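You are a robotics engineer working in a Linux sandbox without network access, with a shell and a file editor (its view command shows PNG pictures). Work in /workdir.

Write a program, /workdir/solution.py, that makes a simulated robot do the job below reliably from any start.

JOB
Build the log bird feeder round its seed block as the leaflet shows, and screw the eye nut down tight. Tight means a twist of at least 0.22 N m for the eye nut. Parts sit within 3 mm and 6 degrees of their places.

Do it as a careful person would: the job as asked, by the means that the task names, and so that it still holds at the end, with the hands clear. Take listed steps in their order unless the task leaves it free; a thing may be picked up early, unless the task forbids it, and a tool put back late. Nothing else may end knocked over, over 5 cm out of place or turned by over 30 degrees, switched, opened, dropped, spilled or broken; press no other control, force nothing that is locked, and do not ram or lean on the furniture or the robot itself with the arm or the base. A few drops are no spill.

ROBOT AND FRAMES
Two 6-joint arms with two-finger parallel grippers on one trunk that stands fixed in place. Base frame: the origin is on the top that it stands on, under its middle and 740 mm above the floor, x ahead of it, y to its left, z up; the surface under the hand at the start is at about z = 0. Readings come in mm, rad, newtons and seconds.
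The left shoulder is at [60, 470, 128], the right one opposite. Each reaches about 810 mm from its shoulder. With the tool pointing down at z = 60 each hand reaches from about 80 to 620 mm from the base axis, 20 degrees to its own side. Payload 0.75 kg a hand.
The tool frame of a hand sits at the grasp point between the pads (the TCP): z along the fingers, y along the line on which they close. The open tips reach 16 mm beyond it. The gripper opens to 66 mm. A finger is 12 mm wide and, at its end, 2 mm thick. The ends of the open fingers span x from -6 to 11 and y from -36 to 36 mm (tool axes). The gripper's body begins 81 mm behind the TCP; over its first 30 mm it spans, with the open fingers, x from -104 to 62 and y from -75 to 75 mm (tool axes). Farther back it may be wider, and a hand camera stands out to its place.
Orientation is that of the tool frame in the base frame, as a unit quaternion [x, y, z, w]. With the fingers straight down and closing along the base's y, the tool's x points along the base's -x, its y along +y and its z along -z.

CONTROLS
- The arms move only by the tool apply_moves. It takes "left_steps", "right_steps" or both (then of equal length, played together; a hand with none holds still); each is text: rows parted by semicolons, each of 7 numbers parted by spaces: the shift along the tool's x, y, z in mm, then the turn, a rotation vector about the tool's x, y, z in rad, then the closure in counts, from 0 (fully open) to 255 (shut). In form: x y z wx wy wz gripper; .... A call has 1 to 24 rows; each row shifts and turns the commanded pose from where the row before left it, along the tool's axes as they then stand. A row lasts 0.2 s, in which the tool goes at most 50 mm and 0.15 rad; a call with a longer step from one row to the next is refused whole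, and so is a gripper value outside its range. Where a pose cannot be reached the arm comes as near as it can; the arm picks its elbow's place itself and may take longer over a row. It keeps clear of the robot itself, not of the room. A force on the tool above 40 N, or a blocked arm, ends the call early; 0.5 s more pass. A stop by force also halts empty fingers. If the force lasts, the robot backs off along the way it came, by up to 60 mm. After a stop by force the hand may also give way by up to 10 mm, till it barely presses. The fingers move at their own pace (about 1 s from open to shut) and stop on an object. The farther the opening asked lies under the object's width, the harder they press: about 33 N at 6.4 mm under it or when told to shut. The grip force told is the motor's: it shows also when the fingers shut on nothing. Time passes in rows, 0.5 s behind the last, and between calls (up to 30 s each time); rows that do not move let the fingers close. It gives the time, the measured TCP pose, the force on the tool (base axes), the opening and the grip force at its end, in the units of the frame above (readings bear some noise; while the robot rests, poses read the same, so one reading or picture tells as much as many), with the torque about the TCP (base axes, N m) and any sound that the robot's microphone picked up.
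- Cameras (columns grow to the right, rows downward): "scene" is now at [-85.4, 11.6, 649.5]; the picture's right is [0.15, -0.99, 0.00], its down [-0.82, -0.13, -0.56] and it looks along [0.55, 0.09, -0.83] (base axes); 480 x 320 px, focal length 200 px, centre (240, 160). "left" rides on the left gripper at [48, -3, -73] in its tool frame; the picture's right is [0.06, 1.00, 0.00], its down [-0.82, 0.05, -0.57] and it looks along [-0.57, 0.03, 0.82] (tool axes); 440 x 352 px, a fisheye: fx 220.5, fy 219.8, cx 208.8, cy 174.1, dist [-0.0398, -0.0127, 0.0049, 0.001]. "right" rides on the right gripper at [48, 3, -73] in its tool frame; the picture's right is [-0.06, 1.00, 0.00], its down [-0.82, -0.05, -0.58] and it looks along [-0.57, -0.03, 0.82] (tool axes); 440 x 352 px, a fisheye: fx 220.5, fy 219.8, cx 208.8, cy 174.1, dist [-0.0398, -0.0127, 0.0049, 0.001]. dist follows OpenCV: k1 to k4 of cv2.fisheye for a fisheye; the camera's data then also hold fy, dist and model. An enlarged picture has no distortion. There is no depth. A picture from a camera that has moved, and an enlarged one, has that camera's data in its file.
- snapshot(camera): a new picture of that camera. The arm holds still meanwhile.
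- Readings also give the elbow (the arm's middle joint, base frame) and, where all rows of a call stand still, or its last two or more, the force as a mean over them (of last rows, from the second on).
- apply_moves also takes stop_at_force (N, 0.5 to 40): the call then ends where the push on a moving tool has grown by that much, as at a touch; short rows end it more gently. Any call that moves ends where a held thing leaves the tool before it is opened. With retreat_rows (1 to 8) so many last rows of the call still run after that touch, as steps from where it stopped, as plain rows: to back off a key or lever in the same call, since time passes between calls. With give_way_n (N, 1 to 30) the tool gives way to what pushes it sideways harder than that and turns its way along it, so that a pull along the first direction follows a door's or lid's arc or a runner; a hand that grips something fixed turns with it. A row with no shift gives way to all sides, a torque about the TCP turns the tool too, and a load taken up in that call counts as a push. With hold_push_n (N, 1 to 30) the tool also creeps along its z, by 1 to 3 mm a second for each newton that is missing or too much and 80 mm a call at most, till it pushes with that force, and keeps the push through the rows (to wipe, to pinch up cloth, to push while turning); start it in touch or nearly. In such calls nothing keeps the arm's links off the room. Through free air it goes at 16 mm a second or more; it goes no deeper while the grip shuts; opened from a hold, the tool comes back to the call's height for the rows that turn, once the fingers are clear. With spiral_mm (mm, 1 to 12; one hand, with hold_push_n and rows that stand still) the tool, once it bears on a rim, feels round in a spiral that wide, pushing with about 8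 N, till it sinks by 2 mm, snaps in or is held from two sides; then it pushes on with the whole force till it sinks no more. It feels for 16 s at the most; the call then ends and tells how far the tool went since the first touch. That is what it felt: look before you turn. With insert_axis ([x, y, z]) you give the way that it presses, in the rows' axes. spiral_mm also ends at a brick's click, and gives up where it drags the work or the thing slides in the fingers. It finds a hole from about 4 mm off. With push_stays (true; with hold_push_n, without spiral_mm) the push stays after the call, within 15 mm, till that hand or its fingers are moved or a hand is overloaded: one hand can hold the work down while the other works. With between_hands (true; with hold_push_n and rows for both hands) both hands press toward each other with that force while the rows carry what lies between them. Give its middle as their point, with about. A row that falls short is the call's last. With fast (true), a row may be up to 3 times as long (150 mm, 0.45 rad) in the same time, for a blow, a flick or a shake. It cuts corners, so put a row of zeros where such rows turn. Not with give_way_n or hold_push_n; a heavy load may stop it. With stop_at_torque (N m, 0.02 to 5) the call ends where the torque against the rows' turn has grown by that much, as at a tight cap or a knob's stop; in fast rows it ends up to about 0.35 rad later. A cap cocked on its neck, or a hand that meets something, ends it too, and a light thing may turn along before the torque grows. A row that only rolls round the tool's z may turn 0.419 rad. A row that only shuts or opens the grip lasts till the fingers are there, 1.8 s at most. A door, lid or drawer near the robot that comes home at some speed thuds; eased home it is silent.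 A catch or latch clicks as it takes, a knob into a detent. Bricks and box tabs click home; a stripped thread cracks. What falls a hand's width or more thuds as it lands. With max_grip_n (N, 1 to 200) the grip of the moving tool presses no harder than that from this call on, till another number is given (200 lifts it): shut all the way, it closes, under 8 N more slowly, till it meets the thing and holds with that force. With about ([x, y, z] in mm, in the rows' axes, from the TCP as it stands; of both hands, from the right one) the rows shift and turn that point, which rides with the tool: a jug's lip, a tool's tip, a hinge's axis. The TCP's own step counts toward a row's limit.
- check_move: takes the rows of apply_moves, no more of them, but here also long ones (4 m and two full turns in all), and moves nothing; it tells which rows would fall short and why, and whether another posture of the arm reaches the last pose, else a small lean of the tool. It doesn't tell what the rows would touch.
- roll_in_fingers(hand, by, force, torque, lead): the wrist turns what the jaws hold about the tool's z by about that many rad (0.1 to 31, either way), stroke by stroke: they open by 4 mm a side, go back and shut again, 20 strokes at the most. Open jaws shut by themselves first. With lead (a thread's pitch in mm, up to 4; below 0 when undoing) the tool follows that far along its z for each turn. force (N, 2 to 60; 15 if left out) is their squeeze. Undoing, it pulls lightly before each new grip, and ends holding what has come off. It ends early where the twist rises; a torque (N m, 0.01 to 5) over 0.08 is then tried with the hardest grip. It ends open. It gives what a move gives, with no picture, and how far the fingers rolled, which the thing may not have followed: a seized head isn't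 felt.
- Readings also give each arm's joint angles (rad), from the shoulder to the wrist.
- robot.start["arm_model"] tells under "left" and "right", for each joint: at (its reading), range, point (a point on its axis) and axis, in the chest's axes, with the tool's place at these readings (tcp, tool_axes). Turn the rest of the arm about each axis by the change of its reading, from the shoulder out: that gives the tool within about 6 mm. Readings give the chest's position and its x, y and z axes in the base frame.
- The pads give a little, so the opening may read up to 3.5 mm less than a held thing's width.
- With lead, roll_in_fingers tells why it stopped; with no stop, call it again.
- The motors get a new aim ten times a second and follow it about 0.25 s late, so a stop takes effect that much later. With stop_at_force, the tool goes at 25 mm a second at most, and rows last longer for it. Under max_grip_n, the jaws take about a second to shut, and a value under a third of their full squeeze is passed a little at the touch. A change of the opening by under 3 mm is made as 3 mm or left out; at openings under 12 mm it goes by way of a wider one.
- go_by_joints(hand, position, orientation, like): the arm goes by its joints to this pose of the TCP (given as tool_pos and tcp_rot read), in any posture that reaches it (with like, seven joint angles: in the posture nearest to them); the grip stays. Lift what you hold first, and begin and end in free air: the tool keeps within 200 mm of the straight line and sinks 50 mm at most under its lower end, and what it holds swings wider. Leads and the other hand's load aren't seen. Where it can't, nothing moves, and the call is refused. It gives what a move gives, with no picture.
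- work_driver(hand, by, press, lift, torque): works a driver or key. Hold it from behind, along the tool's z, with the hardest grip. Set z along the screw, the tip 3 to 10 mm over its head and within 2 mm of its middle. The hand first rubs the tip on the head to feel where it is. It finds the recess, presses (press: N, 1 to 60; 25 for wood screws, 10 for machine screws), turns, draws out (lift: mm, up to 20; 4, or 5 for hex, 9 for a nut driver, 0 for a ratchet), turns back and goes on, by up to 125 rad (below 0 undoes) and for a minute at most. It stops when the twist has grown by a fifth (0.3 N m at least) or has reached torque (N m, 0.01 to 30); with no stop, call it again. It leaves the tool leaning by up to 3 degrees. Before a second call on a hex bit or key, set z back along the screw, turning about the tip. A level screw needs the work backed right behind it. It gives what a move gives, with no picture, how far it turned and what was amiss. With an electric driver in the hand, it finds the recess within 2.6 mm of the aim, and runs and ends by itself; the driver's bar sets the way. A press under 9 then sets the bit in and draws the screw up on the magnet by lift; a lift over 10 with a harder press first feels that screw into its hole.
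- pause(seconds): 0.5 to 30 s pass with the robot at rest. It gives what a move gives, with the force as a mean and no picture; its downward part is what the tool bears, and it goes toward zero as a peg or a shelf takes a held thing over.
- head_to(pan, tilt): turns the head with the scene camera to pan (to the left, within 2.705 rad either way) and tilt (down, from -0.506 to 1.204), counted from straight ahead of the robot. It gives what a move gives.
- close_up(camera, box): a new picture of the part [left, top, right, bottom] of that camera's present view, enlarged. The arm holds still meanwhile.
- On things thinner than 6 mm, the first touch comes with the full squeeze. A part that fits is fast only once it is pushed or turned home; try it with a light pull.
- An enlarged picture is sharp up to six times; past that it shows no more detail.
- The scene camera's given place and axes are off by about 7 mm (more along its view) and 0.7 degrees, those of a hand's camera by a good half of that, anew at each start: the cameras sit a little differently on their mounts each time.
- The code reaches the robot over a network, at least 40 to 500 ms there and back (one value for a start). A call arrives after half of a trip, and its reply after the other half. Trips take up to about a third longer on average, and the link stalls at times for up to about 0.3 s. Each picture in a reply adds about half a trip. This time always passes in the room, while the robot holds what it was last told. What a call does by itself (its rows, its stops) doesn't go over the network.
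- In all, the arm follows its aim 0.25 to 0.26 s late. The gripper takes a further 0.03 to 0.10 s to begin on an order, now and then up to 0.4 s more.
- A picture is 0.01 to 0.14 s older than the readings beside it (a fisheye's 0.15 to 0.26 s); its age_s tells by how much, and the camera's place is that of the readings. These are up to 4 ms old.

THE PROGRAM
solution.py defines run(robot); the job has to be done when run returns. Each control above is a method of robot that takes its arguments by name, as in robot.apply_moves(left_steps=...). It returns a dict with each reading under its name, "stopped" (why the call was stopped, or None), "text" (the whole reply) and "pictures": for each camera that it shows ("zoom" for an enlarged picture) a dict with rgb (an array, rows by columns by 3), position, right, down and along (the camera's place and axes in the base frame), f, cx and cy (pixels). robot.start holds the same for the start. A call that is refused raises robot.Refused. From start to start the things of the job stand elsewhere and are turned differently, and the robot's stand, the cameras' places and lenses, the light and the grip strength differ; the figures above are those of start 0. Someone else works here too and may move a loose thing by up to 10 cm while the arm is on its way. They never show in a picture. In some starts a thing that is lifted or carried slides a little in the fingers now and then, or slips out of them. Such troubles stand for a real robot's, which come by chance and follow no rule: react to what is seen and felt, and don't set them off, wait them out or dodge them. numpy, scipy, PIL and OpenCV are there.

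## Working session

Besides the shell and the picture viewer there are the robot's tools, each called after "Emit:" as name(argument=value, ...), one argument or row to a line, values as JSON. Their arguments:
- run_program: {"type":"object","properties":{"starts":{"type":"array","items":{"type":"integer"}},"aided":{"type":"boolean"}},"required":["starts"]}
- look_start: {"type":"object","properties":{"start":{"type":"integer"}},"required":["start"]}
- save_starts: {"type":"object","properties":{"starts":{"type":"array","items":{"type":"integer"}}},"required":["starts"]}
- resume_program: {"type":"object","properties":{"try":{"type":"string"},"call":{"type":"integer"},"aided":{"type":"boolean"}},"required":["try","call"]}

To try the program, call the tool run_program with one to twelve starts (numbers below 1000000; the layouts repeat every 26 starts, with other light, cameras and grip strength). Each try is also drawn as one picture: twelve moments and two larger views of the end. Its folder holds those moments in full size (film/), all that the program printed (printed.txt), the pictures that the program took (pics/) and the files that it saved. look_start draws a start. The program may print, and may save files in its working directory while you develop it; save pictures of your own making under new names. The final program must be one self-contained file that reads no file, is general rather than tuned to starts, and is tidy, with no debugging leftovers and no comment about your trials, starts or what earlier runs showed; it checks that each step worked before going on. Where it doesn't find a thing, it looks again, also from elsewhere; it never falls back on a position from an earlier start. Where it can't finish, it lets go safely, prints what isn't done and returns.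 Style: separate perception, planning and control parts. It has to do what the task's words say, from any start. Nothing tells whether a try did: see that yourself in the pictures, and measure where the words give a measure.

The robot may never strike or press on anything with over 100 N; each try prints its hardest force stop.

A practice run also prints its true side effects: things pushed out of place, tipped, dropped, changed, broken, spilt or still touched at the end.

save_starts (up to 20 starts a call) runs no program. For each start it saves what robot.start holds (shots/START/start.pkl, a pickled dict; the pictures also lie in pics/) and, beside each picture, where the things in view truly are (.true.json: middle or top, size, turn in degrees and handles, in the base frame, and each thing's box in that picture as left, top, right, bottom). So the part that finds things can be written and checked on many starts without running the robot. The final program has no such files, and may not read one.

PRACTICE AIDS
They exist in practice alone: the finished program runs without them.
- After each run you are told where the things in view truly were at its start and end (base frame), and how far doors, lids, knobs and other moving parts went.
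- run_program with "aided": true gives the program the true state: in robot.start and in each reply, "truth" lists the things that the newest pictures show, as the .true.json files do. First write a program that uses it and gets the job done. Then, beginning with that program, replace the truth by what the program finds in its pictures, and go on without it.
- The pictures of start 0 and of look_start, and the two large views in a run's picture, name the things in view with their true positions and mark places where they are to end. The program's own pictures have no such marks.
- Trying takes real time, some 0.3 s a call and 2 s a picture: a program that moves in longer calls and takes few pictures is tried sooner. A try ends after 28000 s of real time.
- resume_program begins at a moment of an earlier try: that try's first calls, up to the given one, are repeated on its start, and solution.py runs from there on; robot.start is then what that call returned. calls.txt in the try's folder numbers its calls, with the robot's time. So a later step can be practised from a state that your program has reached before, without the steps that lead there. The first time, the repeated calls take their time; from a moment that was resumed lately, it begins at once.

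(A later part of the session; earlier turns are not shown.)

```bash
cd /workdir && wc -c src/*.py && cat src/a_geometry.py src/b_shapes.py src/b_tkinds.py
```

```text
 10322 src/a_geometry.py
  7622 src/b_shapes.py
  7037 src/b_tkinds.py
 23020 src/c_vision.py
 18185 src/d_search.py
  4010 src/f_kinematics.py
 26604 src/g_planning.py
 15288 src/h_control.py
 17381 src/i_looks.py
 18983 src/j_hands.py
 10623 src/k_job.py
159075 total
"""Build the log bird feeder round its seed block and screw the eye nut tight.

The file has five parts: geometry and part shapes, perception (fitting the shapes to
pictures), planning (grasps, reach, free paths), control (moving the arms) and the job.
Lengths are in mm; a pose is a 4 x 4 matrix.
"""
import collections
import contextlib
import copy
import itertools

import cv2
import numpy as np
from scipy.ndimage import map_coordinates
from scipy.spatial import ConvexHull, cKDTree
from scipy.spatial.transform import Rotation

# ======================================================================================
# Geometry
# ======================================================================================

X, Y, Z = np.eye(3)
DEG = np.pi / 180


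def unit(v):
    v = np.asarray(v, float)
    return v / np.maximum(np.linalg.norm(v, axis=-1, keepdims=True), 1e-12)


def rotation(vector):
    return cv2.Rodrigues(np.asarray(vector, float))[0]


def rotvec(matrix):
    return Rotation.from_matrix(matrix[:3, :3]).as_rotvec()


def pose(position=(0, 0, 0), axes=None):
    out = np.eye(4)
    out[:3, 3] = position
    if axes is not None:
        out[:3, :3] = axes
    return out


def shift(x=0.0, y=0.0, z=0.0):
    return pose((x, y, z))


def turn(axis, degrees):
    return pose(axes=rotation(np.asarray(axis, float) * degrees * DEG))


def inverse(p):
    return np.linalg.inv(p)


def carry(p, points):
    """The points, given in the frame of pose p (or of each of several), in the parent frame."""
    origin = p[:3, 3] if p.ndim == 2 else p[..., None, :3, 3]
    return np.asarray(points, float) @ np.swapaxes(p[..., :3, :3], -1, -2) + origin


def nudge(p, twist):
    """Pose p shifted by twist[:3] and turned by twist[3:] about its own origin."""
    return pose(p[:3, 3] + twist[:3], rotation(twist[3:]) @ p[:3, :3])


def offset(p, origin):
    """The twist that nudges pose origin onto pose p."""
    return np.concatenate([p[:3, 3] - origin[:3, 3], rotvec(p[:3, :3] @ origin[:3, :3].T)])


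def apart(p, q):
    """Distance in mm and angle in degrees between two poses."""
    twist = offset(p, q)
    return np.linalg.norm(twist[:3]), np.linalg.norm(twist[3:]) / DEG


def line(start, end, step=5.0):
    """Poses evenly spread from start to end, about so many mm (or half as many degrees) apart."""
    distance, angle = apart(end, start)
    count = int(max(distance, 2 * angle) / step) + 2
    return np.array([nudge(start, share * offset(end, start)) for share in np.linspace(0, 1, count)])


def axes_from(z, x):
    """Right-handed axes with the given z, and their x as near as can be to the given one."""
    z = unit(z)
    x = unit(np.asarray(x, float) - z * np.dot(x, z))
    return np.column_stack([x, np.cross(z, x), z])


def heading(direction):
    return np.arctan2(direction[1], direction[0]) / DEG


def wrapped(degrees, period=360.0):
    return (degrees + period / 2) % period - period / 2


class Solid:
    """A convex piece of one material: the hull of some corner points."""

    def __init__(self, corners, material):
        hull = ConvexHull(corners)
        self.material = material
        self.corners = hull.points[hull.vertices]
        self.triangles = hull.points[hull.simplices]
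        self.triangle_normals = hull.equations[:, :3]
        _, first = np.unique(np.round(hull.equations, 4) + 0.0, axis=0, return_index=True)
        self.planes = hull.equations[first]
        self.low, self.high = hull.min_bound, hull.max_bound
        self.edges = []
        for a, others in enumerate(hull.neighbors):
            for k, b in enumerate(others):
                normals = hull.equations[[a, b], :3]
                if a < b and normals[0] @ normals[1] < 0.9999:
                    self.edges.append((*hull.points[np.delete(hull.simplices[a], k)], *normals))

    def depth(self, points):
        """How far the points lie inside (negative outside)."""
        return -(points @ self.planes[:, :3].T + self.planes[:, 3]).max(axis=1)

    def entry(self, eye, rays):
        """For each ray from the eye, the multiple of it at which it enters (inf: it misses)."""
        gap = -(self.planes[:, :3] @ eye + self.planes[:, 3])
        rate = rays @ self.planes[:, :3].T
        rate[np.abs(rate) < 1e-9] = 1e-9
        reach = gap / rate
        enter = np.where(rate < 0, reach, 0).max(axis=1)
        leave = np.where(rate > 0, reach, np.inf).min(axis=1)
        return np.where(enter < leave, enter, np.inf)


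class Shape:
    """A union of solids, sampled for its visible edges and for its skin."""

    def __init__(self, solids, marks=(), step=3.0, creases=True):
        self.solids = solids
        self.corners = np.vstack([s.corners for s in solids])
        self.low, self.high = self.corners.min(axis=0), self.corners.max(axis=0)
        self._sample_edges(marks, step)
        self._sample_skin(step)
        self.sharp &= creases

    def _covered(self, points, own):
        inside = np.zeros(len(points), bool)
        for solid in self.solids:
            if solid is not own:
                inside |= solid.depth(points) > 0
        return inside

    def _sample_edges(self, marks, step):
        """Each sample: point, tangent, the two face normals, its length and its material."""
        blocks = []
        for solid in [*self.solids, None]:
            rows = []
            for a, b, n1, n2 in (solid.edges if solid else marks):
                length = np.linalg.norm(b - a)
                count = max(1, int(round(length / step)))
                for t in (np.arange(count) + 0.5) / count:
                    rows.append([*(a + t * (b - a)), *unit(b - a), *n1, *n2, length / count,
                                 solid.material if solid else ANY])
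            if rows:
                rows = np.array(rows)
                point, n1, n2 = rows[:, 0:3], rows[:, 6:9], rows[:, 9:12]
                if solid:
                    rows = rows[~self._covered(point + 0.3 * n1 - 0.1 * n2, solid)
                                & ~self._covered(point + 0.3 * n2 - 0.1 * n1, solid)]
                blocks.append(rows)
        rows = np.vstack(blocks)
        self.points, self.tangents = rows[:, 0:3], rows[:, 3:6]
        self.normals = rows[:, 6:9], rows[:, 9:12]
        self.lengths, self.materials = rows[:, 12], rows[:, 13].astype(int)
        self.sharp = (np.sum(rows[:, 6:9] * rows[:, 9:12], axis=1) < 0.8) | (self.materials == ANY)

    def _sample_skin(self, step):
        random = np.random.default_rng(0)
        blocks = []
        for solid in self.solids:
            a, b, c = solid.triangles.transpose(1, 0, 2)
            area = np.linalg.norm(np.cross(b - a, c - a), axis=1) / 2
            pick = random.choice(len(area), int(4 * area.sum() / step ** 2) + 8, p=area / area.sum())
            points = np.einsum('nk,nkj->nj', random.dirichlet([1, 1, 1], len(pick)), solid.triangles[pick])
            normals = solid.triangle_normals[pick]
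            rows = np.column_stack([points, normals, np.full(len(pick), solid.material)])
            blocks.append(rows[~self._covered(points + 0.3 * normals, solid)])
        rows = np.vstack(blocks)
        rows = rows[np.sort(np.unique(np.floor(rows[:, :3] / step), axis=0, return_index=True)[1])]
        rows = random.permutation(rows)
        self.skin, self.skin_normals, self.skin_materials = rows[:, :3], rows[:, 3:6], rows[:, 6].astype(int)

    def distance(self, points):
        """A lower bound of how far the points lie outside."""
        return np.min([-solid.depth(points) for solid in self.solids], axis=0)

    def dots(self, spacing):
        """Points about so far apart that cover the surface, its edges included."""
        points = np.vstack([self.corners, self.points[self.sharp], self.skin])
        tree, open_ = cKDTree(points), np.ones(len(points), bool)
        chosen = []
        for k in range(len(points)):
            if open_[k]:
                chosen.append(k)
                open_[tree.query_ball_point(points[k], 0.8 * spacing)] = False
        return points[chosen]

    def outline(self, eye):
        """Indices of the edge samples that face the eye, and which of them are silhouette."""
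        toward = eye - self.points
        front = [np.sum(toward * n, axis=1) > 0 for n in self.normals]
        rim = front[0] != front[1]
        index = np.flatnonzero(rim | (self.sharp & front[0]))
        return index, rim[index]

    def entry(self, eye, rays):
        """The multiple of each ray at which it first meets the shape, and the material there."""
        nearest = np.full(len(rays), np.inf)
        material = np.full(len(rays), ANY)
        safe = np.where(np.abs(rays) < 1e-9, 1e-9, rays)

        def through_box(box, among):
            a, b = (box.low - eye) / safe[among], (box.high - eye) / safe[among]
            leave = np.maximum(a, b).min(axis=1)
            return among[(np.minimum(a, b).max(axis=1) <= leave) & (leave > 0)]

        near = through_box(self, np.arange(len(rays)))
        for solid in self.solids if len(near) else ():
            index = through_box(solid, near)
            if len(index):
                reach = solid.entry(eye, rays[index])
                closer = reach < nearest[index]
                nearest[index[closer]], material[index[closer]] = reach[closer], solid.material
        return nearest, material


class Backdrop(Shape):
    """A shape that hides nothing: it counts as lying behind all else."""

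    def entry(self, eye, rays):
        reach, material = super().entry(eye, rays)
        return 2 * reach, material


def block(low, high):
    return np.array(list(itertools.product(*zip(low, high))), float)


def circle(radius, count=32):
    angle = (np.arange(count) + 0.5) * 2 * np.pi / count
    return radius * np.column_stack([np.cos(angle), np.sin(angle)])


def extrude(section, axis, start, end):
    """Corners of a prism: a 2-D section in the other two axes, drawn along one axis."""
    return np.vstack([np.insert(np.asarray(section, float), axis, at, axis=1) for at in (start, end)])


def rim_marks(radius, height, facing):
    """The rim of a round hole in a level face, as edges."""
    ring = np.insert(circle(radius, 20), 2, height, axis=1)
    return [(a, b, facing * Z, facing * Z) for a, b in zip(ring, np.roll(ring, 1, axis=0))]


# ======================================================================================
# The shapes of the parts
# ======================================================================================

WOOD, BOARD, RED, COPPER, SEED, ROOFING, STEEL, TRAY, MAT, PAPER, BLACK, ANY = range(12)

# Measures in mm, each in its part's own frame. R: radius; BORE: radius of a hole; HALF: half a length.
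LOG_R, LOG_HALF, NOTCH_AT, NOTCH_HALF, NOTCH_FLAT = 11.0, 67.4, 45.0, 10.5, 8.0
FLOOR_HALF, FLOOR_TOP, SILL_Z, ROD_R, ROD_TOP = 85.0, 14.0, 19.0, 2.9, 205.7
SEED_R, SEED_HALF, SEED_BORE = 27.0, 37.5, 4.4
GABLE_HALF_Y, GABLE_EAVE, GABLE_TOP = 6.0, 11.2, 50.0
RIDGE_HALF, RIDGE_HALF_Y, RIDGE_H, ROOF_BORE = 80.0, 11.0, 21.0, 4.4
ROOF_HALF, ROOF_HALF_Y, ROOF_START, ROOF_DROP, ROOF_THICK = 78.2, 88.0, 21.9, 72.0, 6.2
COLLAR_FOOT_R, COLLAR_TOP_R, COLLAR_H, COLLAR_BORE = 14.0, 11.0, 9.0, 3.75
BOSS_R, BOSS_H, RING_R, RING_WIRE_R, RING_Z = 9.0, 11.0, 13.3, 3.5, 26.0
TRAY_X, TRAY_Y, TRAY_FOOT, TRAY_TOP, RAIL_TOP, RAIL_HALF = 125.0, 150.0, 2.7, 10.7, 18.2, 9.5
TRAY_RAIL_X, TRAY_RAIL_Y, TRAY_RAIL_HALF = -45.0, -110.0, 38.0
PEG_R, PEG_TOP, PEGS = 2.3, 17.5, ((88.0, -111.0), (88.0, -20.0), (88.0, 60.0))
RACK_X, RACK_Y, RACK_ROW, RACK_RAIL_X = 115.0, 150.0, 76.0, 105.5
RACK_SLOTS = np.array([shift(x, y, RAIL_TOP + NOTCH_FLAT) @ turn(Z, 90)
                       for x in range(-88, 89, 44) for y in (-RACK_ROW, RACK_ROW)])
LEAF_HALF, LEAF_BACK, LEAF_TOP, LEAF_THICK, LEAF_BASE, LEAF_RIB = 210.0, 137.0, 263.0, 4.0, 193.0, 125.0

# Cuts through a finger, from its tip back: z, least and greatest x, inner and outer y beyond the opening.
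TIP_Z = 16.0
FINGER = ((TIP_Z, -1.7, 8.4, 0.0, 1.55), (-29.0, -17.4, 17.4, 4.35, 21.6), (-41.0, -22.0, 29.0, 5.3, 26.0),
          (-56.0, -25.0, 30.0, 6.5, 28.0), (-77.0, -17.0, 22.0, 6.5, 28.0))


def log_pieces(top_notches=True, lower=-np.inf):
    """Corner sets of a log along x, with a flat notch above and below near each end."""
    whole = circle(LOG_R)
    cut = []
    for a, b in zip(whole, np.roll(whole, -1, axis=0)):
        top = NOTCH_FLAT if top_notches else np.inf
        if -NOTCH_FLAT <= a[1] <= top:
            cut.append(a)
        for level in (-NOTCH_FLAT, top):
            if (a[1] - level) * (b[1] - level) < 0:
                cut.append(a + (b - a) * (level - a[1]) / (b[1] - a[1]))
    inner, outer = NOTCH_AT - NOTCH_HALF, NOTCH_AT + NOTCH_HALF
    stops = [-LOG_HALF, -outer, -inner, inner, outer, LOG_HALF]
    pieces = [extrude(cut if k % 2 else whole, 0, stops[k], stops[k + 1]) for k in range(5)]
    for piece in pieces:
        piece[:, 2] = np.maximum(piece[:, 2], lower)
    return pieces


def log_shape():
    return Shape([Solid(p, WOOD) for p in log_pieces()])


def gable_shape():
    h = LOG_HALF
    board = extrude([(-h, 0), (h, 0), (h, GABLE_EAVE), (0, GABLE_TOP), (-h, GABLE_EAVE)],
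                    1, -GABLE_HALF_Y, GABLE_HALF_Y)
    return Shape([Solid(p, WOOD) for p in log_pieces(top_notches=False)] + [Solid(board, RED)])


def floor_shape():
    h = FLOOR_HALF
    solids = [Solid(block((-h, -h, 0), (h, h, FLOOR_TOP)), BOARD),
              Solid(extrude(circle(ROD_R, 16), 2, FLOOR_TOP, ROD_TOP), STEEL)]
    for side in (-1, 1):
        solids += [Solid(p + (0, side * NOTCH_AT, SILL_Z), WOOD)
                   for p in log_pieces(lower=FLOOR_TOP - SILL_Z - 0.5)]
    return Shape(solids)


def seed_shape():
    h = SEED_HALF
    return Shape([Solid(extrude(circle(SEED_R, 48), 2, -h, h), SEED)],
                 rim_marks(SEED_BORE, h, 1) + rim_marks(SEED_BORE, -h, -1))


def roof_shape():
    """The ridge runs along x; the origin is the middle of the hole in its top face."""
    solids = [Solid(block((-RIDGE_HALF, -RIDGE_HALF_Y, -RIDGE_H), (RIDGE_HALF, RIDGE_HALF_Y, 0)), WOOD)]
    inner = np.array([RIDGE_HALF_Y, -ROOF_START])
    slope = unit(np.array([ROOF_HALF_Y, -ROOF_DROP + 0.87 * ROOF_THICK]) - inner)
    down = np.array([slope[1], -slope[0]]) * ROOF_THICK
    outer = inner + slope * (ROOF_HALF_Y - inner[0]) / slope[0]
    for side in (-1, 1):
        section = np.array([inner, outer, outer + down, inner + down]) * (side, 1)
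        solids.append(Solid(extrude(section, 0, -ROOF_HALF, ROOF_HALF), ROOFING))
    return Shape(solids, rim_marks(ROOF_BORE, 0, 1))


def collar_shape():
    """The origin is the middle of the wide face."""
    cone = np.vstack([np.insert(circle(COLLAR_FOOT_R), 2, 0, axis=1),
                      np.insert(circle(COLLAR_TOP_R), 2, COLLAR_H, axis=1)])
    return Shape([Solid(cone, COPPER)],
                 rim_marks(COLLAR_BORE, COLLAR_H, 1) + rim_marks(COLLAR_BORE, 0, -1), step=2.0)


def nut_shape():
    """The origin is the mouth of the thread; the ring stands in the x-z plane."""
    solids = [Solid(extrude(circle(BOSS_R), 2, 0, BOSS_H), STEEL)]
    tube = np.insert(circle(RING_WIRE_R, 16), 2, 0, axis=1) + (RING_R, 0, 0)
    cuts = [carry(shift(z=RING_Z) @ turn(Y, a), tube) for a in np.linspace(0, 360, 25)]
    solids += [Solid(np.vstack(pair), STEEL) for pair in zip(cuts, cuts[1:])]
    return Shape(solids, rim_marks(ROD_R, 0, -1), step=2.0)


def rack_shape(loaded=False):
    solids = [Solid(block((-RACK_X, -RACK_Y, TRAY_FOOT), (RACK_X, RACK_Y, TRAY_TOP)), TRAY)]
    for y in (a + b * NOTCH_AT for a in (-RACK_ROW, RACK_ROW) for b in (-1, 1)):
        solids.append(Solid(block((-RACK_RAIL_X, y - RAIL_HALF, TRAY_TOP),
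                                  (RACK_RAIL_X, y + RAIL_HALF, RAIL_TOP)), TRAY))
    log = extrude(circle(LOG_R, 16), 0, -LOG_HALF, LOG_HALF)
    solids += [Solid(carry(slot, log), WOOD) for slot in RACK_SLOTS if loaded]
    return Shape(solids, step=4.0)


def tray_shape():
    solids = [Solid(block((-TRAY_X, -TRAY_Y, TRAY_FOOT), (TRAY_X, TRAY_Y, TRAY_TOP)), TRAY)]
    y, h = TRAY_RAIL_Y, TRAY_RAIL_HALF
    for x in (TRAY_RAIL_X + b * NOTCH_AT for b in (-1, 1)):
        solids.append(Solid(block((x - RAIL_HALF, y - h, TRAY_TOP), (x + RAIL_HALF, y + h, RAIL_TOP)), TRAY))
    solids += [Solid(extrude(circle(PEG_R, 12) + peg, 2, TRAY_TOP, PEG_TOP), TRAY) for peg in PEGS]
    return Shape(solids, step=4.0)


def leaflet_shape():
    """The sheet leans back from its foot line, which runs along y through the origin."""
    section = [(0, 0), (-LEAF_THICK, 0), (-LEAF_BACK, LEAF_TOP), (-LEAF_BACK - LEAF_THICK, LEAF_TOP - 1)]
    rib = [(-LEAF_THICK, 0), (10 - LEAF_BASE, 0), np.multiply(section[-1], 0.85)]
    pieces = [extrude(section, 1, -LEAF_HALF, LEAF_HALF),
              block((-LEAF_BASE, -LEAF_HALF, 0), (-LEAF_THICK, LEAF_HALF, 2))]
    pieces += [extrude(rib, 1, side * LEAF_RIB - 2, side * LEAF_RIB + 2) for side in (-1, 1)]
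    return Shape([Solid(piece, PAPER) for piece in pieces], step=6.0)


def finger_sections(side):
    return [block((a, inner, z), (b, outer, z)) * (1, side, 1) for z, a, b, inner, outer in FINGER]


def fingertip_shape(side):
    return Shape([Solid(np.vstack(finger_sections(side)[:2]), BLACK)], step=2.0, creases=False)


def finger_root_shape(side):
    sections = finger_sections(side)
    return Shape([Solid(np.vstack(pair), BLACK) for pair in zip(sections[1:], sections[2:])], step=6.0)


def palm_shape():
    boxes = [((-17, -76, -102), (23, 76, -77)), ((-35, -30, -142), (20, 30, -98)),
             ((-108, -24, -142), (-34, 24, -95)), ((-35, -35, -215), (35, 35, -140)),
             ((20, -9, -97), (62, 9, -74))]
    return Shape([Solid(block(*b), BLACK) for b in boxes], step=8.0)


def limb_shape():
    """The upper arm or the forearm, along z from the joint that carries it."""
    return Shape([Solid(extrude(circle(42, 8), 2, -20, 320), BLACK)], step=12.0)


# ======================================================================================
# The kinds of parts: where they belong, how they can lie, and how they can be held
# ======================================================================================

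TIPS = {side: fingertip_shape(side) for side in (-1, 1)}
ROOTS = {side: finger_root_shape(side) for side in (-1, 1)}
PALM, LIMB = palm_shape(), limb_shape()
PAD_X = 3.3
FULL_OPENING = 66.0


def grasp(point, pitch, flip, depth, yaw=0.0, roll=0.0):
    """A tool pose that closes along y on a point, leaning toward +x by pitch.

    The fingertips reach depth beyond the point. With flip 0 the camera is on the upper side.
    """
    return (shift(*point) @ turn(Z, yaw) @ turn(X, roll) @ turn(Y, 180 + pitch) @ turn(Z, flip)
            @ shift(x=-PAD_X, z=depth - TIP_Z))


class Kind:
    """What all parts of one kind share.

    count: how many there are; rests: the ways it can lie, and wobble: by how many degrees they
    may be off; alike: the turns that leave it looking the same; seated: those that its seat
    allows; grasps: rows of tool pose, width between the fingers and cost; squeeze: the grip force;
    mouth: the height at which the rod enters it; drop: from how high over its place it is let go;
    looks: the shape that it is recognised by; mix_ups: the turns that are hard to tell from afar;
    bar: the share of its outline that a picture has to bear out where it is expected.
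    """

    def __init__(self, name, shape, count=1, rests=(), wobble=0.05, alike=(np.eye(4),), seated=None,
                 grasps=(), squeeze=20.0, mouth=None, drop=0.0, looks=None, mix_ups=(), bar=0.45):
        self.name, self.shape, self.count, self.wobble, self.squeeze = name, shape, count, wobble, squeeze
        self.mouth, self.drop, self.looks, self.mix_ups, self.bar = mouth, drop, looks or shape, mix_ups, bar
        grounded = [shift(z=-carry(rest, shape.corners)[:, 2].min()) @ rest for rest in rests]
        self.rests = np.array(grounded or [np.eye(4)])
        self.alike = np.array(alike)
        self.lyings = (self.rests[:, None] @ self.alike).reshape(-1, 4, 4)
        self.seated = self.alike if seated is None else np.array(seated)
        self.tools, self.widths, self.costs = (np.array([row[k] for row in grasps]) for k in range(3))
        self.centre, self.size = (shape.low + shape.high) / 2, np.max(shape.high - shape.low)
        self.dots = shape.dots(np.clip(self.size / 14, 4, 10))


def spins(count):
    return [turn(Z, 360 * k / count) for k in range(count)]


def either_way_up(turns):
    return turns + [t @ turn(X, 180) for t in turns]


def log_grasps():
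    return [(grasp((along, 0, 0), pitch, flip, depth, roll=roll), 22.0,
             (along / 32) ** 2 + (roll / 25) ** 2 + (pitch / 50) ** 2 + (9 - depth) / 4)
            for along in (0, 12, 22, 30, 60) for pitch in (-30, -15, 0, 15, 25, 32, 39, 46, 54)
            for roll in (-50, -40, -30, -20, -10, 0, 10, 20, 30, 40, 50) for flip in (0, 180) for depth in (5, 8)]


def gable_grasps():
    by_faces = [(grasp((along, 0, 25 - 0.2 * along), pitch, flip, 7), 12.0, (along / 20) ** 2 + (pitch / 50) ** 2)
                for along in (0, 12, 24) for pitch in range(-60, 61, 6) for flip in (0, 180)]
    by_peak = [(grasp((0, 0, 19.5), pitch, flip, 3, roll=roll), 60.0, 4.0 + (pitch / 20) ** 2)
               for roll in (-90, -84, 84, 90) for pitch in range(-30, 31, 10) for flip in (0, 180)]
    return by_faces + by_peak


def seed_grasps():
    return [(grasp((0, 0, height), pitch, flip, depth), 54.0, ((pitch - 60) / 30) ** 2 + (9 - depth) / 4 + height / 40)
            for height in (0, 12, 24) for pitch in range(42, 91, 6) for flip in (0, 180) for depth in (5, 9)]


def roof_grasps():
    return [(grasp((along, 0, -10), pitch, flip, 6), 22.0, (along / 25) ** 2 + (pitch / 60) ** 2)
            for along in (0, 12, 24, 40) for pitch in range(24, 85, 6) for flip in (0, 180)]


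def collar_grasps():
    """By the rim, with the fingertips reaching past it."""
    from_above = [(shift(x=-2.5) @ grasp((0, 0, 5 * np.sin(pitch * DEG) - 3.5), pitch, flip, 0), 27.0,
                   ((pitch - 30) / 20) ** 2)
                  for pitch in range(20, 56, 5) for flip in (0, 180)]
    from_below = [(grasp((0, 0, 2), pitch, flip, 2), 27.0, 3.0) for pitch in (150, 165, 180) for flip in (0, 180)]
    return from_above + from_below


def collar_pinches():
    """By the cone, where the collar stands on a flat top."""
    return np.array([shift(x=-4) @ grasp((0, 0, 5 * np.sin(pitch * DEG) + 3), pitch, flip, 0)
                     for pitch in range(10, 41, 5) for flip in (0, 180)])


def nut_grasps():
    by_boss = [(grasp((0, 0, 4.5), pitch, flip, depth, yaw=yaw), 18.0,
                0.5 + (6 - depth) / 3 + (max(pitch - 85, 0) / 25) ** 2)
               for yaw in (-90, 90) for pitch in range(70, 131, 6) for flip in (0, 180) for depth in (3, 6)]
    by_ring = [(grasp((0, 0, RING_Z), pitch, flip, depth), 7.0, ((pitch - 35) / 30) ** 2 + (10 - depth) / 8)
               for pitch in range(20, 71, 5) for flip in (0, 180) for depth in (0, 10)]
    return by_boss + by_ring


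UPRIGHT = np.eye(4)
FLOOR = Kind('floor', floor_shape(), alike=spins(2))
RACK = Kind('log rack', rack_shape(), alike=spins(2), looks=rack_shape(loaded=True))
PARTS_TRAY = Kind('tray', tray_shape())
LEAFLET = Kind('leaflet', leaflet_shape())
SEED_BLOCK = Kind('seed block', seed_shape(), 1, [UPRIGHT, turn(X, 90)], 4.0, either_way_up(spins(36)),
                  grasps=seed_grasps(), squeeze=12.0, mouth=-SEED_HALF)
LOG = Kind('log', log_shape(), 10, [UPRIGHT], 3.0, either_way_up(spins(2)), grasps=log_grasps())
GABLE = Kind('gable', gable_shape(), 2, [UPRIGHT, turn(X, 96)], 5.0, spins(2), grasps=gable_grasps())
ROOF = Kind('roof', roof_shape(), 1, [UPRIGHT], 5.0, spins(2), grasps=roof_grasps(), squeeze=30.0, mouth=-RIDGE_H)
COLLAR = Kind('collar', collar_shape(), 1, [UPRIGHT, turn(X, 180), turn(X, 108.4)], 4.0, spins(36),
              grasps=collar_grasps(), squeeze=15.0, mouth=0.0, drop=8.0, mix_ups=[shift(z=COLLAR_H) @ turn(X, 180)])
NUT = Kind('eye nut', nut_shape(), 1, [UPRIGHT, turn(X, 100)], 10.0, spins(2), seated=spins(60), grasps=nut_grasps(),
           squeeze=30.0, mouth=0.0, bar=0.25)
KINDS = (LEAFLET, RACK, FLOOR, GABLE, ROOF, PARTS_TRAY, SEED_BLOCK, LOG, COLLAR, NUT)
FIXTURES = (LEAFLET, FLOOR, PARTS_TRAY, RACK)


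def assembly():
    """The leaflet's steps: each a kind of part and its seats in the floor's frame."""
    steps = [(SEED_BLOCK, [shift(z=FLOOR_TOP + SEED_HALF + 1)])]
    for layer in range(1, 7):
        height = SILL_Z + 2 * NOTCH_FLAT * layer
        seats = [turn(Z, 90 * (layer % 2)) @ shift(0, side * NOTCH_AT, height) for side in (-1, 1)]
        steps.append((LOG if layer < 6 else GABLE, seats))
    ridge = height + GABLE_TOP + 23.0
    return steps + [(ROOF, [shift(z=ridge) @ turn(Z, 90)]), (COLLAR, [shift(z=ridge)]), (NUT, [shift(z=ROD_TOP)])]


STEPS = assembly()
NUT_DOWN = STEPS[-2][1][0][2, 3] + COLLAR_H
```

```bash
cd /workdir && cat src/k_job.py
```

```text
# ======================================================================================
# The job
# ======================================================================================

class Job:
    """Works through the leaflet's steps by what is known of the world, and recovers from troubles."""

    TRIES, STROKES = 12, 70

    def __init__(self, robot):
        self.rig, self.world = Rig(robot), World()
        self.eyes = Eyes(self.rig, self.world)
        self.hands = Hands(self.rig, self.world, self.eyes)
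        self.tries, self.relaid = collections.Counter(), collections.Counter()
        self.upset, self.tight_strokes = False, 0

    def stage(self):
        """How many seats are still empty."""
        return sum(len(seats) for _, seats in self.world.open_steps())

    def holder(self):
        return next((arm for arm in self.rig.arms if arm.held), None)

    def done(self):
        """The nut is tight down on the collar; if it stands higher, it has to feel tight twice."""
        if self.stage() or not self.tight_strokes:
            return False
        return self.tight_strokes > 1 or self.world.of(NUT)[0].local[2, 3] < NUT_DOWN + 3

    def work(self):
        while not self.done() and self.tries[self.stage()] < (self.TRIES if self.stage() else self.STROKES):
            self.tries[self.stage()] += 1
            self.attempt(self.advance)

    def attempt(self, action, *arguments):
        """Do something; a trouble is told and noted, for the next round to deal with."""
        try:
            action(*arguments)
        except (Trouble, ValueError) as trouble:
            print(f'Trouble: {trouble}')
            self.upset = True
            if isinstance(trouble, Slip) and trouble.arm.held:
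                self.hands.lose(trouble.arm)

    def advance(self):
        """Put the next part in its place, or give the nut a stroke."""
        world = self.world
        if world.floor is None:
            self.begin()
        if self.upset:
            self.recover()
        if world.stale:
            self.survey()
        for arm in self.rig.arms:
            if arm.drift.lost:
                self.hands.orient(arm)
        if self.holder() and (world.doubted() or self.tries[self.stage()] % 3 == 0):
            self.set_aside(self.holder())
        while world.doubted():
            self.check(world.doubted()[0])
        if not self.stage():
            self.tight_strokes = self.tight_strokes + 1 if self.hands.stroke(world.of(NUT)[0]) else 0
            return
        kind, seats = world.open_steps()[0]
        if self.holder() and self.holder().held.kind is not kind:
            self.set_aside(self.holder())
        seat = max(seats, key=lambda seat: self.planner(kind, seat).hardness) if len(seats) > 1 else seats[0]
        self.deliver(self.holder() or self.fetch(kind, seat), seat)

    def begin(self):
        """Raise both hands out of the head camera's view, set up the cameras and find the parts."""
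        for arm in self.rig.arms:
            if not arm.aim_known:
                arm.follow((arm.joints - 0.22 * np.eye(6)[1])[None], free=False)
                arm.renew_aim(self.hands.rest_pose(arm))
            self.eyes.calibrate_hand(arm)
        self.eyes.first_survey()

    def recover(self):
        """Get the hands clear. What they may have disturbed has to be looked at again."""
        world = self.world
        nearest = min(np.linalg.norm((arm.hand.position - world.floor.position)[:2]) for arm in self.rig.arms)
        if nearest < 150 and not self.holder():
            world.doubt_top()
        self.upset, world.stale = False, True
        for arm in sorted(self.rig.arms, key=lambda arm: bool(arm.held)):
            self.hands.withdraw(arm)

    def survey(self):
        for arm in sorted(self.rig.arms, key=lambda arm: bool(arm.held)):
            self.hands.park(arm)
        self.eyes.survey()

    def check(self, part):
        """Look at a part of the feeder from a few sides. If askew it is to be laid again; if gone, to be sought."""
        world, findings, votes = self.world, [], 0
        while len(findings) < 3 and votes <= 0:
            arm = self.hands.view(part.middle, near(part.kind), part)
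            findings.append(self.eyes.judge(arm, part) if arm else Finding(0.4, 0.0, part.local))
            votes += 1 if part.sure else -1
        clear = (finding for finding in findings if finding.share >= min(part.kind.bar + 0.08, 0.4))
        findings, part.sure = sorted(clear, key=lambda finding: finding.askew), True
        middle = findings[len(findings) // 2] if findings else None
        if middle and (middle.askew <= 1 or self.relaid[self.stage()] >= 3):
            return
        self.relaid[self.stage()] += 1
        for other in world.above(part):
            other.attach(None)
        if middle:
            part.parent, part.local = None, world.floor.pose @ middle.local
        else:
            world.forget(part)
            world.doubt_top()

    def locate(self, kind):
        """Look about till a loose part of this kind is known, and all such have been seen well."""
        world, places, surveyed = self.world, search_places(self.world, kind), False
        for _ in range(30):
            doubtful = [part for part in world.loose(kind) if not part.sure]
            if doubtful:
                self.explore(kind, doubtful[0].middle, near(kind), doubtful[0])
            elif world.loose(kind):
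                return
            elif not surveyed:
                self.survey()
                surveyed = True
            elif places:
                self.explore(kind, places.pop(0), 210.0)
        raise Trouble(f'no {kind.name} is to be found')

    def explore(self, kind, place, distance, part=None):
        arm = self.hands.view(place, distance, part)
        if arm:
            self.eyes.explore(arm, kind, place)
        elif part:
            self.world.forget(part)

    def planner(self, kind, seat):
        retry = max(self.tries[self.stage()] - 1, 0)
        return Planner(self.rig.arms, self.hands.obstacles(), kind, self.world.floor.pose @ seat, retry)

    def fetch(self, kind, seat):
        """Take up a part for this seat, first one that lies on the feeder; return the arm."""
        self.locate(kind)
        self.clear_feeder(kind)
        parts = [part for part in self.world.strays() if part.kind is kind] or self.world.loose(kind)
        if kind is COLLAR and parts[0].pose[2, 2] > 0.9 and parts[0].position[2] < RAIL_TOP - 3:
            self.hands.perch(parts[0])
        planner = self.planner(kind, seat)
        grip = planner.taking(parts) or planner.lifting(parts)
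        if grip is None:
            parts[0].sure = False
            if self.tries[self.stage()] > 1:
                self.make_room(parts[0])
            raise Trouble(f'no hand can take the {kind.name}')
        self.hands.take(grip)
        return grip.arm

    def clear_feeder(self, kind):
        """Lay aside what lies loose on the feeder, from the top down, but for a last part of this kind."""
        strays = sorted((part for part in self.world.strays() if part.sure), key=lambda part: part.middle[2])
        while [part.kind for part in strays] not in ([], [kind]):
            self.move_away(strays.pop())

    def make_room(self, part):
        """Move the nearest of the loose parts round this one to somewhere else."""
        def gap(other):
            return other.shape.distance(carry(inverse(other.pose) @ part.pose, part.kind.dots)).min()

        for other in sorted((other for other in self.world.loose() if other is not part and gap(other) < 80), key=gap):
            if self.move_away(other, [elbow_room(part)]):
                return

    def move_away(self, part, avoid=()):
        """Lay a loose part down somewhere else; tell whether a hand could take it."""
        grip = self.planner(part.kind, inverse(self.world.floor.pose) @ part.pose).lifting([part])
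        if grip:
            self.hands.take(grip)
            self.set_aside(grip.arm, avoid=avoid)
        return bool(grip)

    def deliver(self, arm, seat):
        """Seat the held part, handing it over first where that helps; lay it down if its grip does not allow that."""
        kind = arm.held.kind
        planner = self.planner(kind, seat)
        cost, place = planner.held_seating(arm)
        if cost > planner.HAND_OVER + planner.hardness:
            meeting = planner.meeting(arm, inverse(arm.held.local)[None], np.array([arm.width]), np.zeros(1))
            if meeting and meeting[2].cost < cost:
                self.hands.hand_over(arm, *meeting[1:])
                arm = meeting[2].arm
                cost, place = planner.held_seating(arm)
        if not np.isfinite(cost):
            self.set_aside(arm, planner)
            return
        self.hands.park(self.rig.other(arm))
        put = self.hands.start_nut if kind is NUT else self.hands.lay if kind.mouth is None else self.hands.thread
        put(arm, seat @ inverse(planner.seat) @ place)

    def set_aside(self, arm, planner=None, avoid=()):
        """Lay the held part down; given a planner, if possible so that there is a way from there to its seat."""
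        kind = arm.held.kind
        for rests in (kind.lyings, hanging_poses(arm)):
            places = resting_places(arm, rests, self.world.table, [*self.hands.obstacles(), *avoid], self.hands.random)
            if len(places):
                break
        else:
            raise Trouble(f'there is no place to lay the {kind.name} down')
        self.hands.park(self.rig.other(arm))
        useful = (place for place in places if planner and planner.taking([Part(kind, place)]))
        self.hands.put_down(arm, next(useful, places[0]))

    def finish(self):
        """Lay down what is still held, take the hands clear and tell how things stand."""
        for arm in self.rig.arms if self.world.floor else ():
            self.attempt(self.hands.withdraw, arm)
            for _ in range(3):
                if arm.held:
                    self.attempt(self.set_aside, arm)
            self.attempt(self.hands.park, arm)
        lacking = [f'{len(seats)} x {kind.name}' for kind, seats in self.world.open_steps()]
        if self.done():
            print('The feeder is built and the eye nut is tight.')
        elif lacking:
            print(f'Not done. Still to be put in place: {", ".join(lacking)}; then the eye nut has to be tightened.')
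        else:
            print('Not done: the eye nut is not tight.')


def run(robot):
    job = Job(robot)
    try:
        job.work()
    finally:
        job.finish()
```

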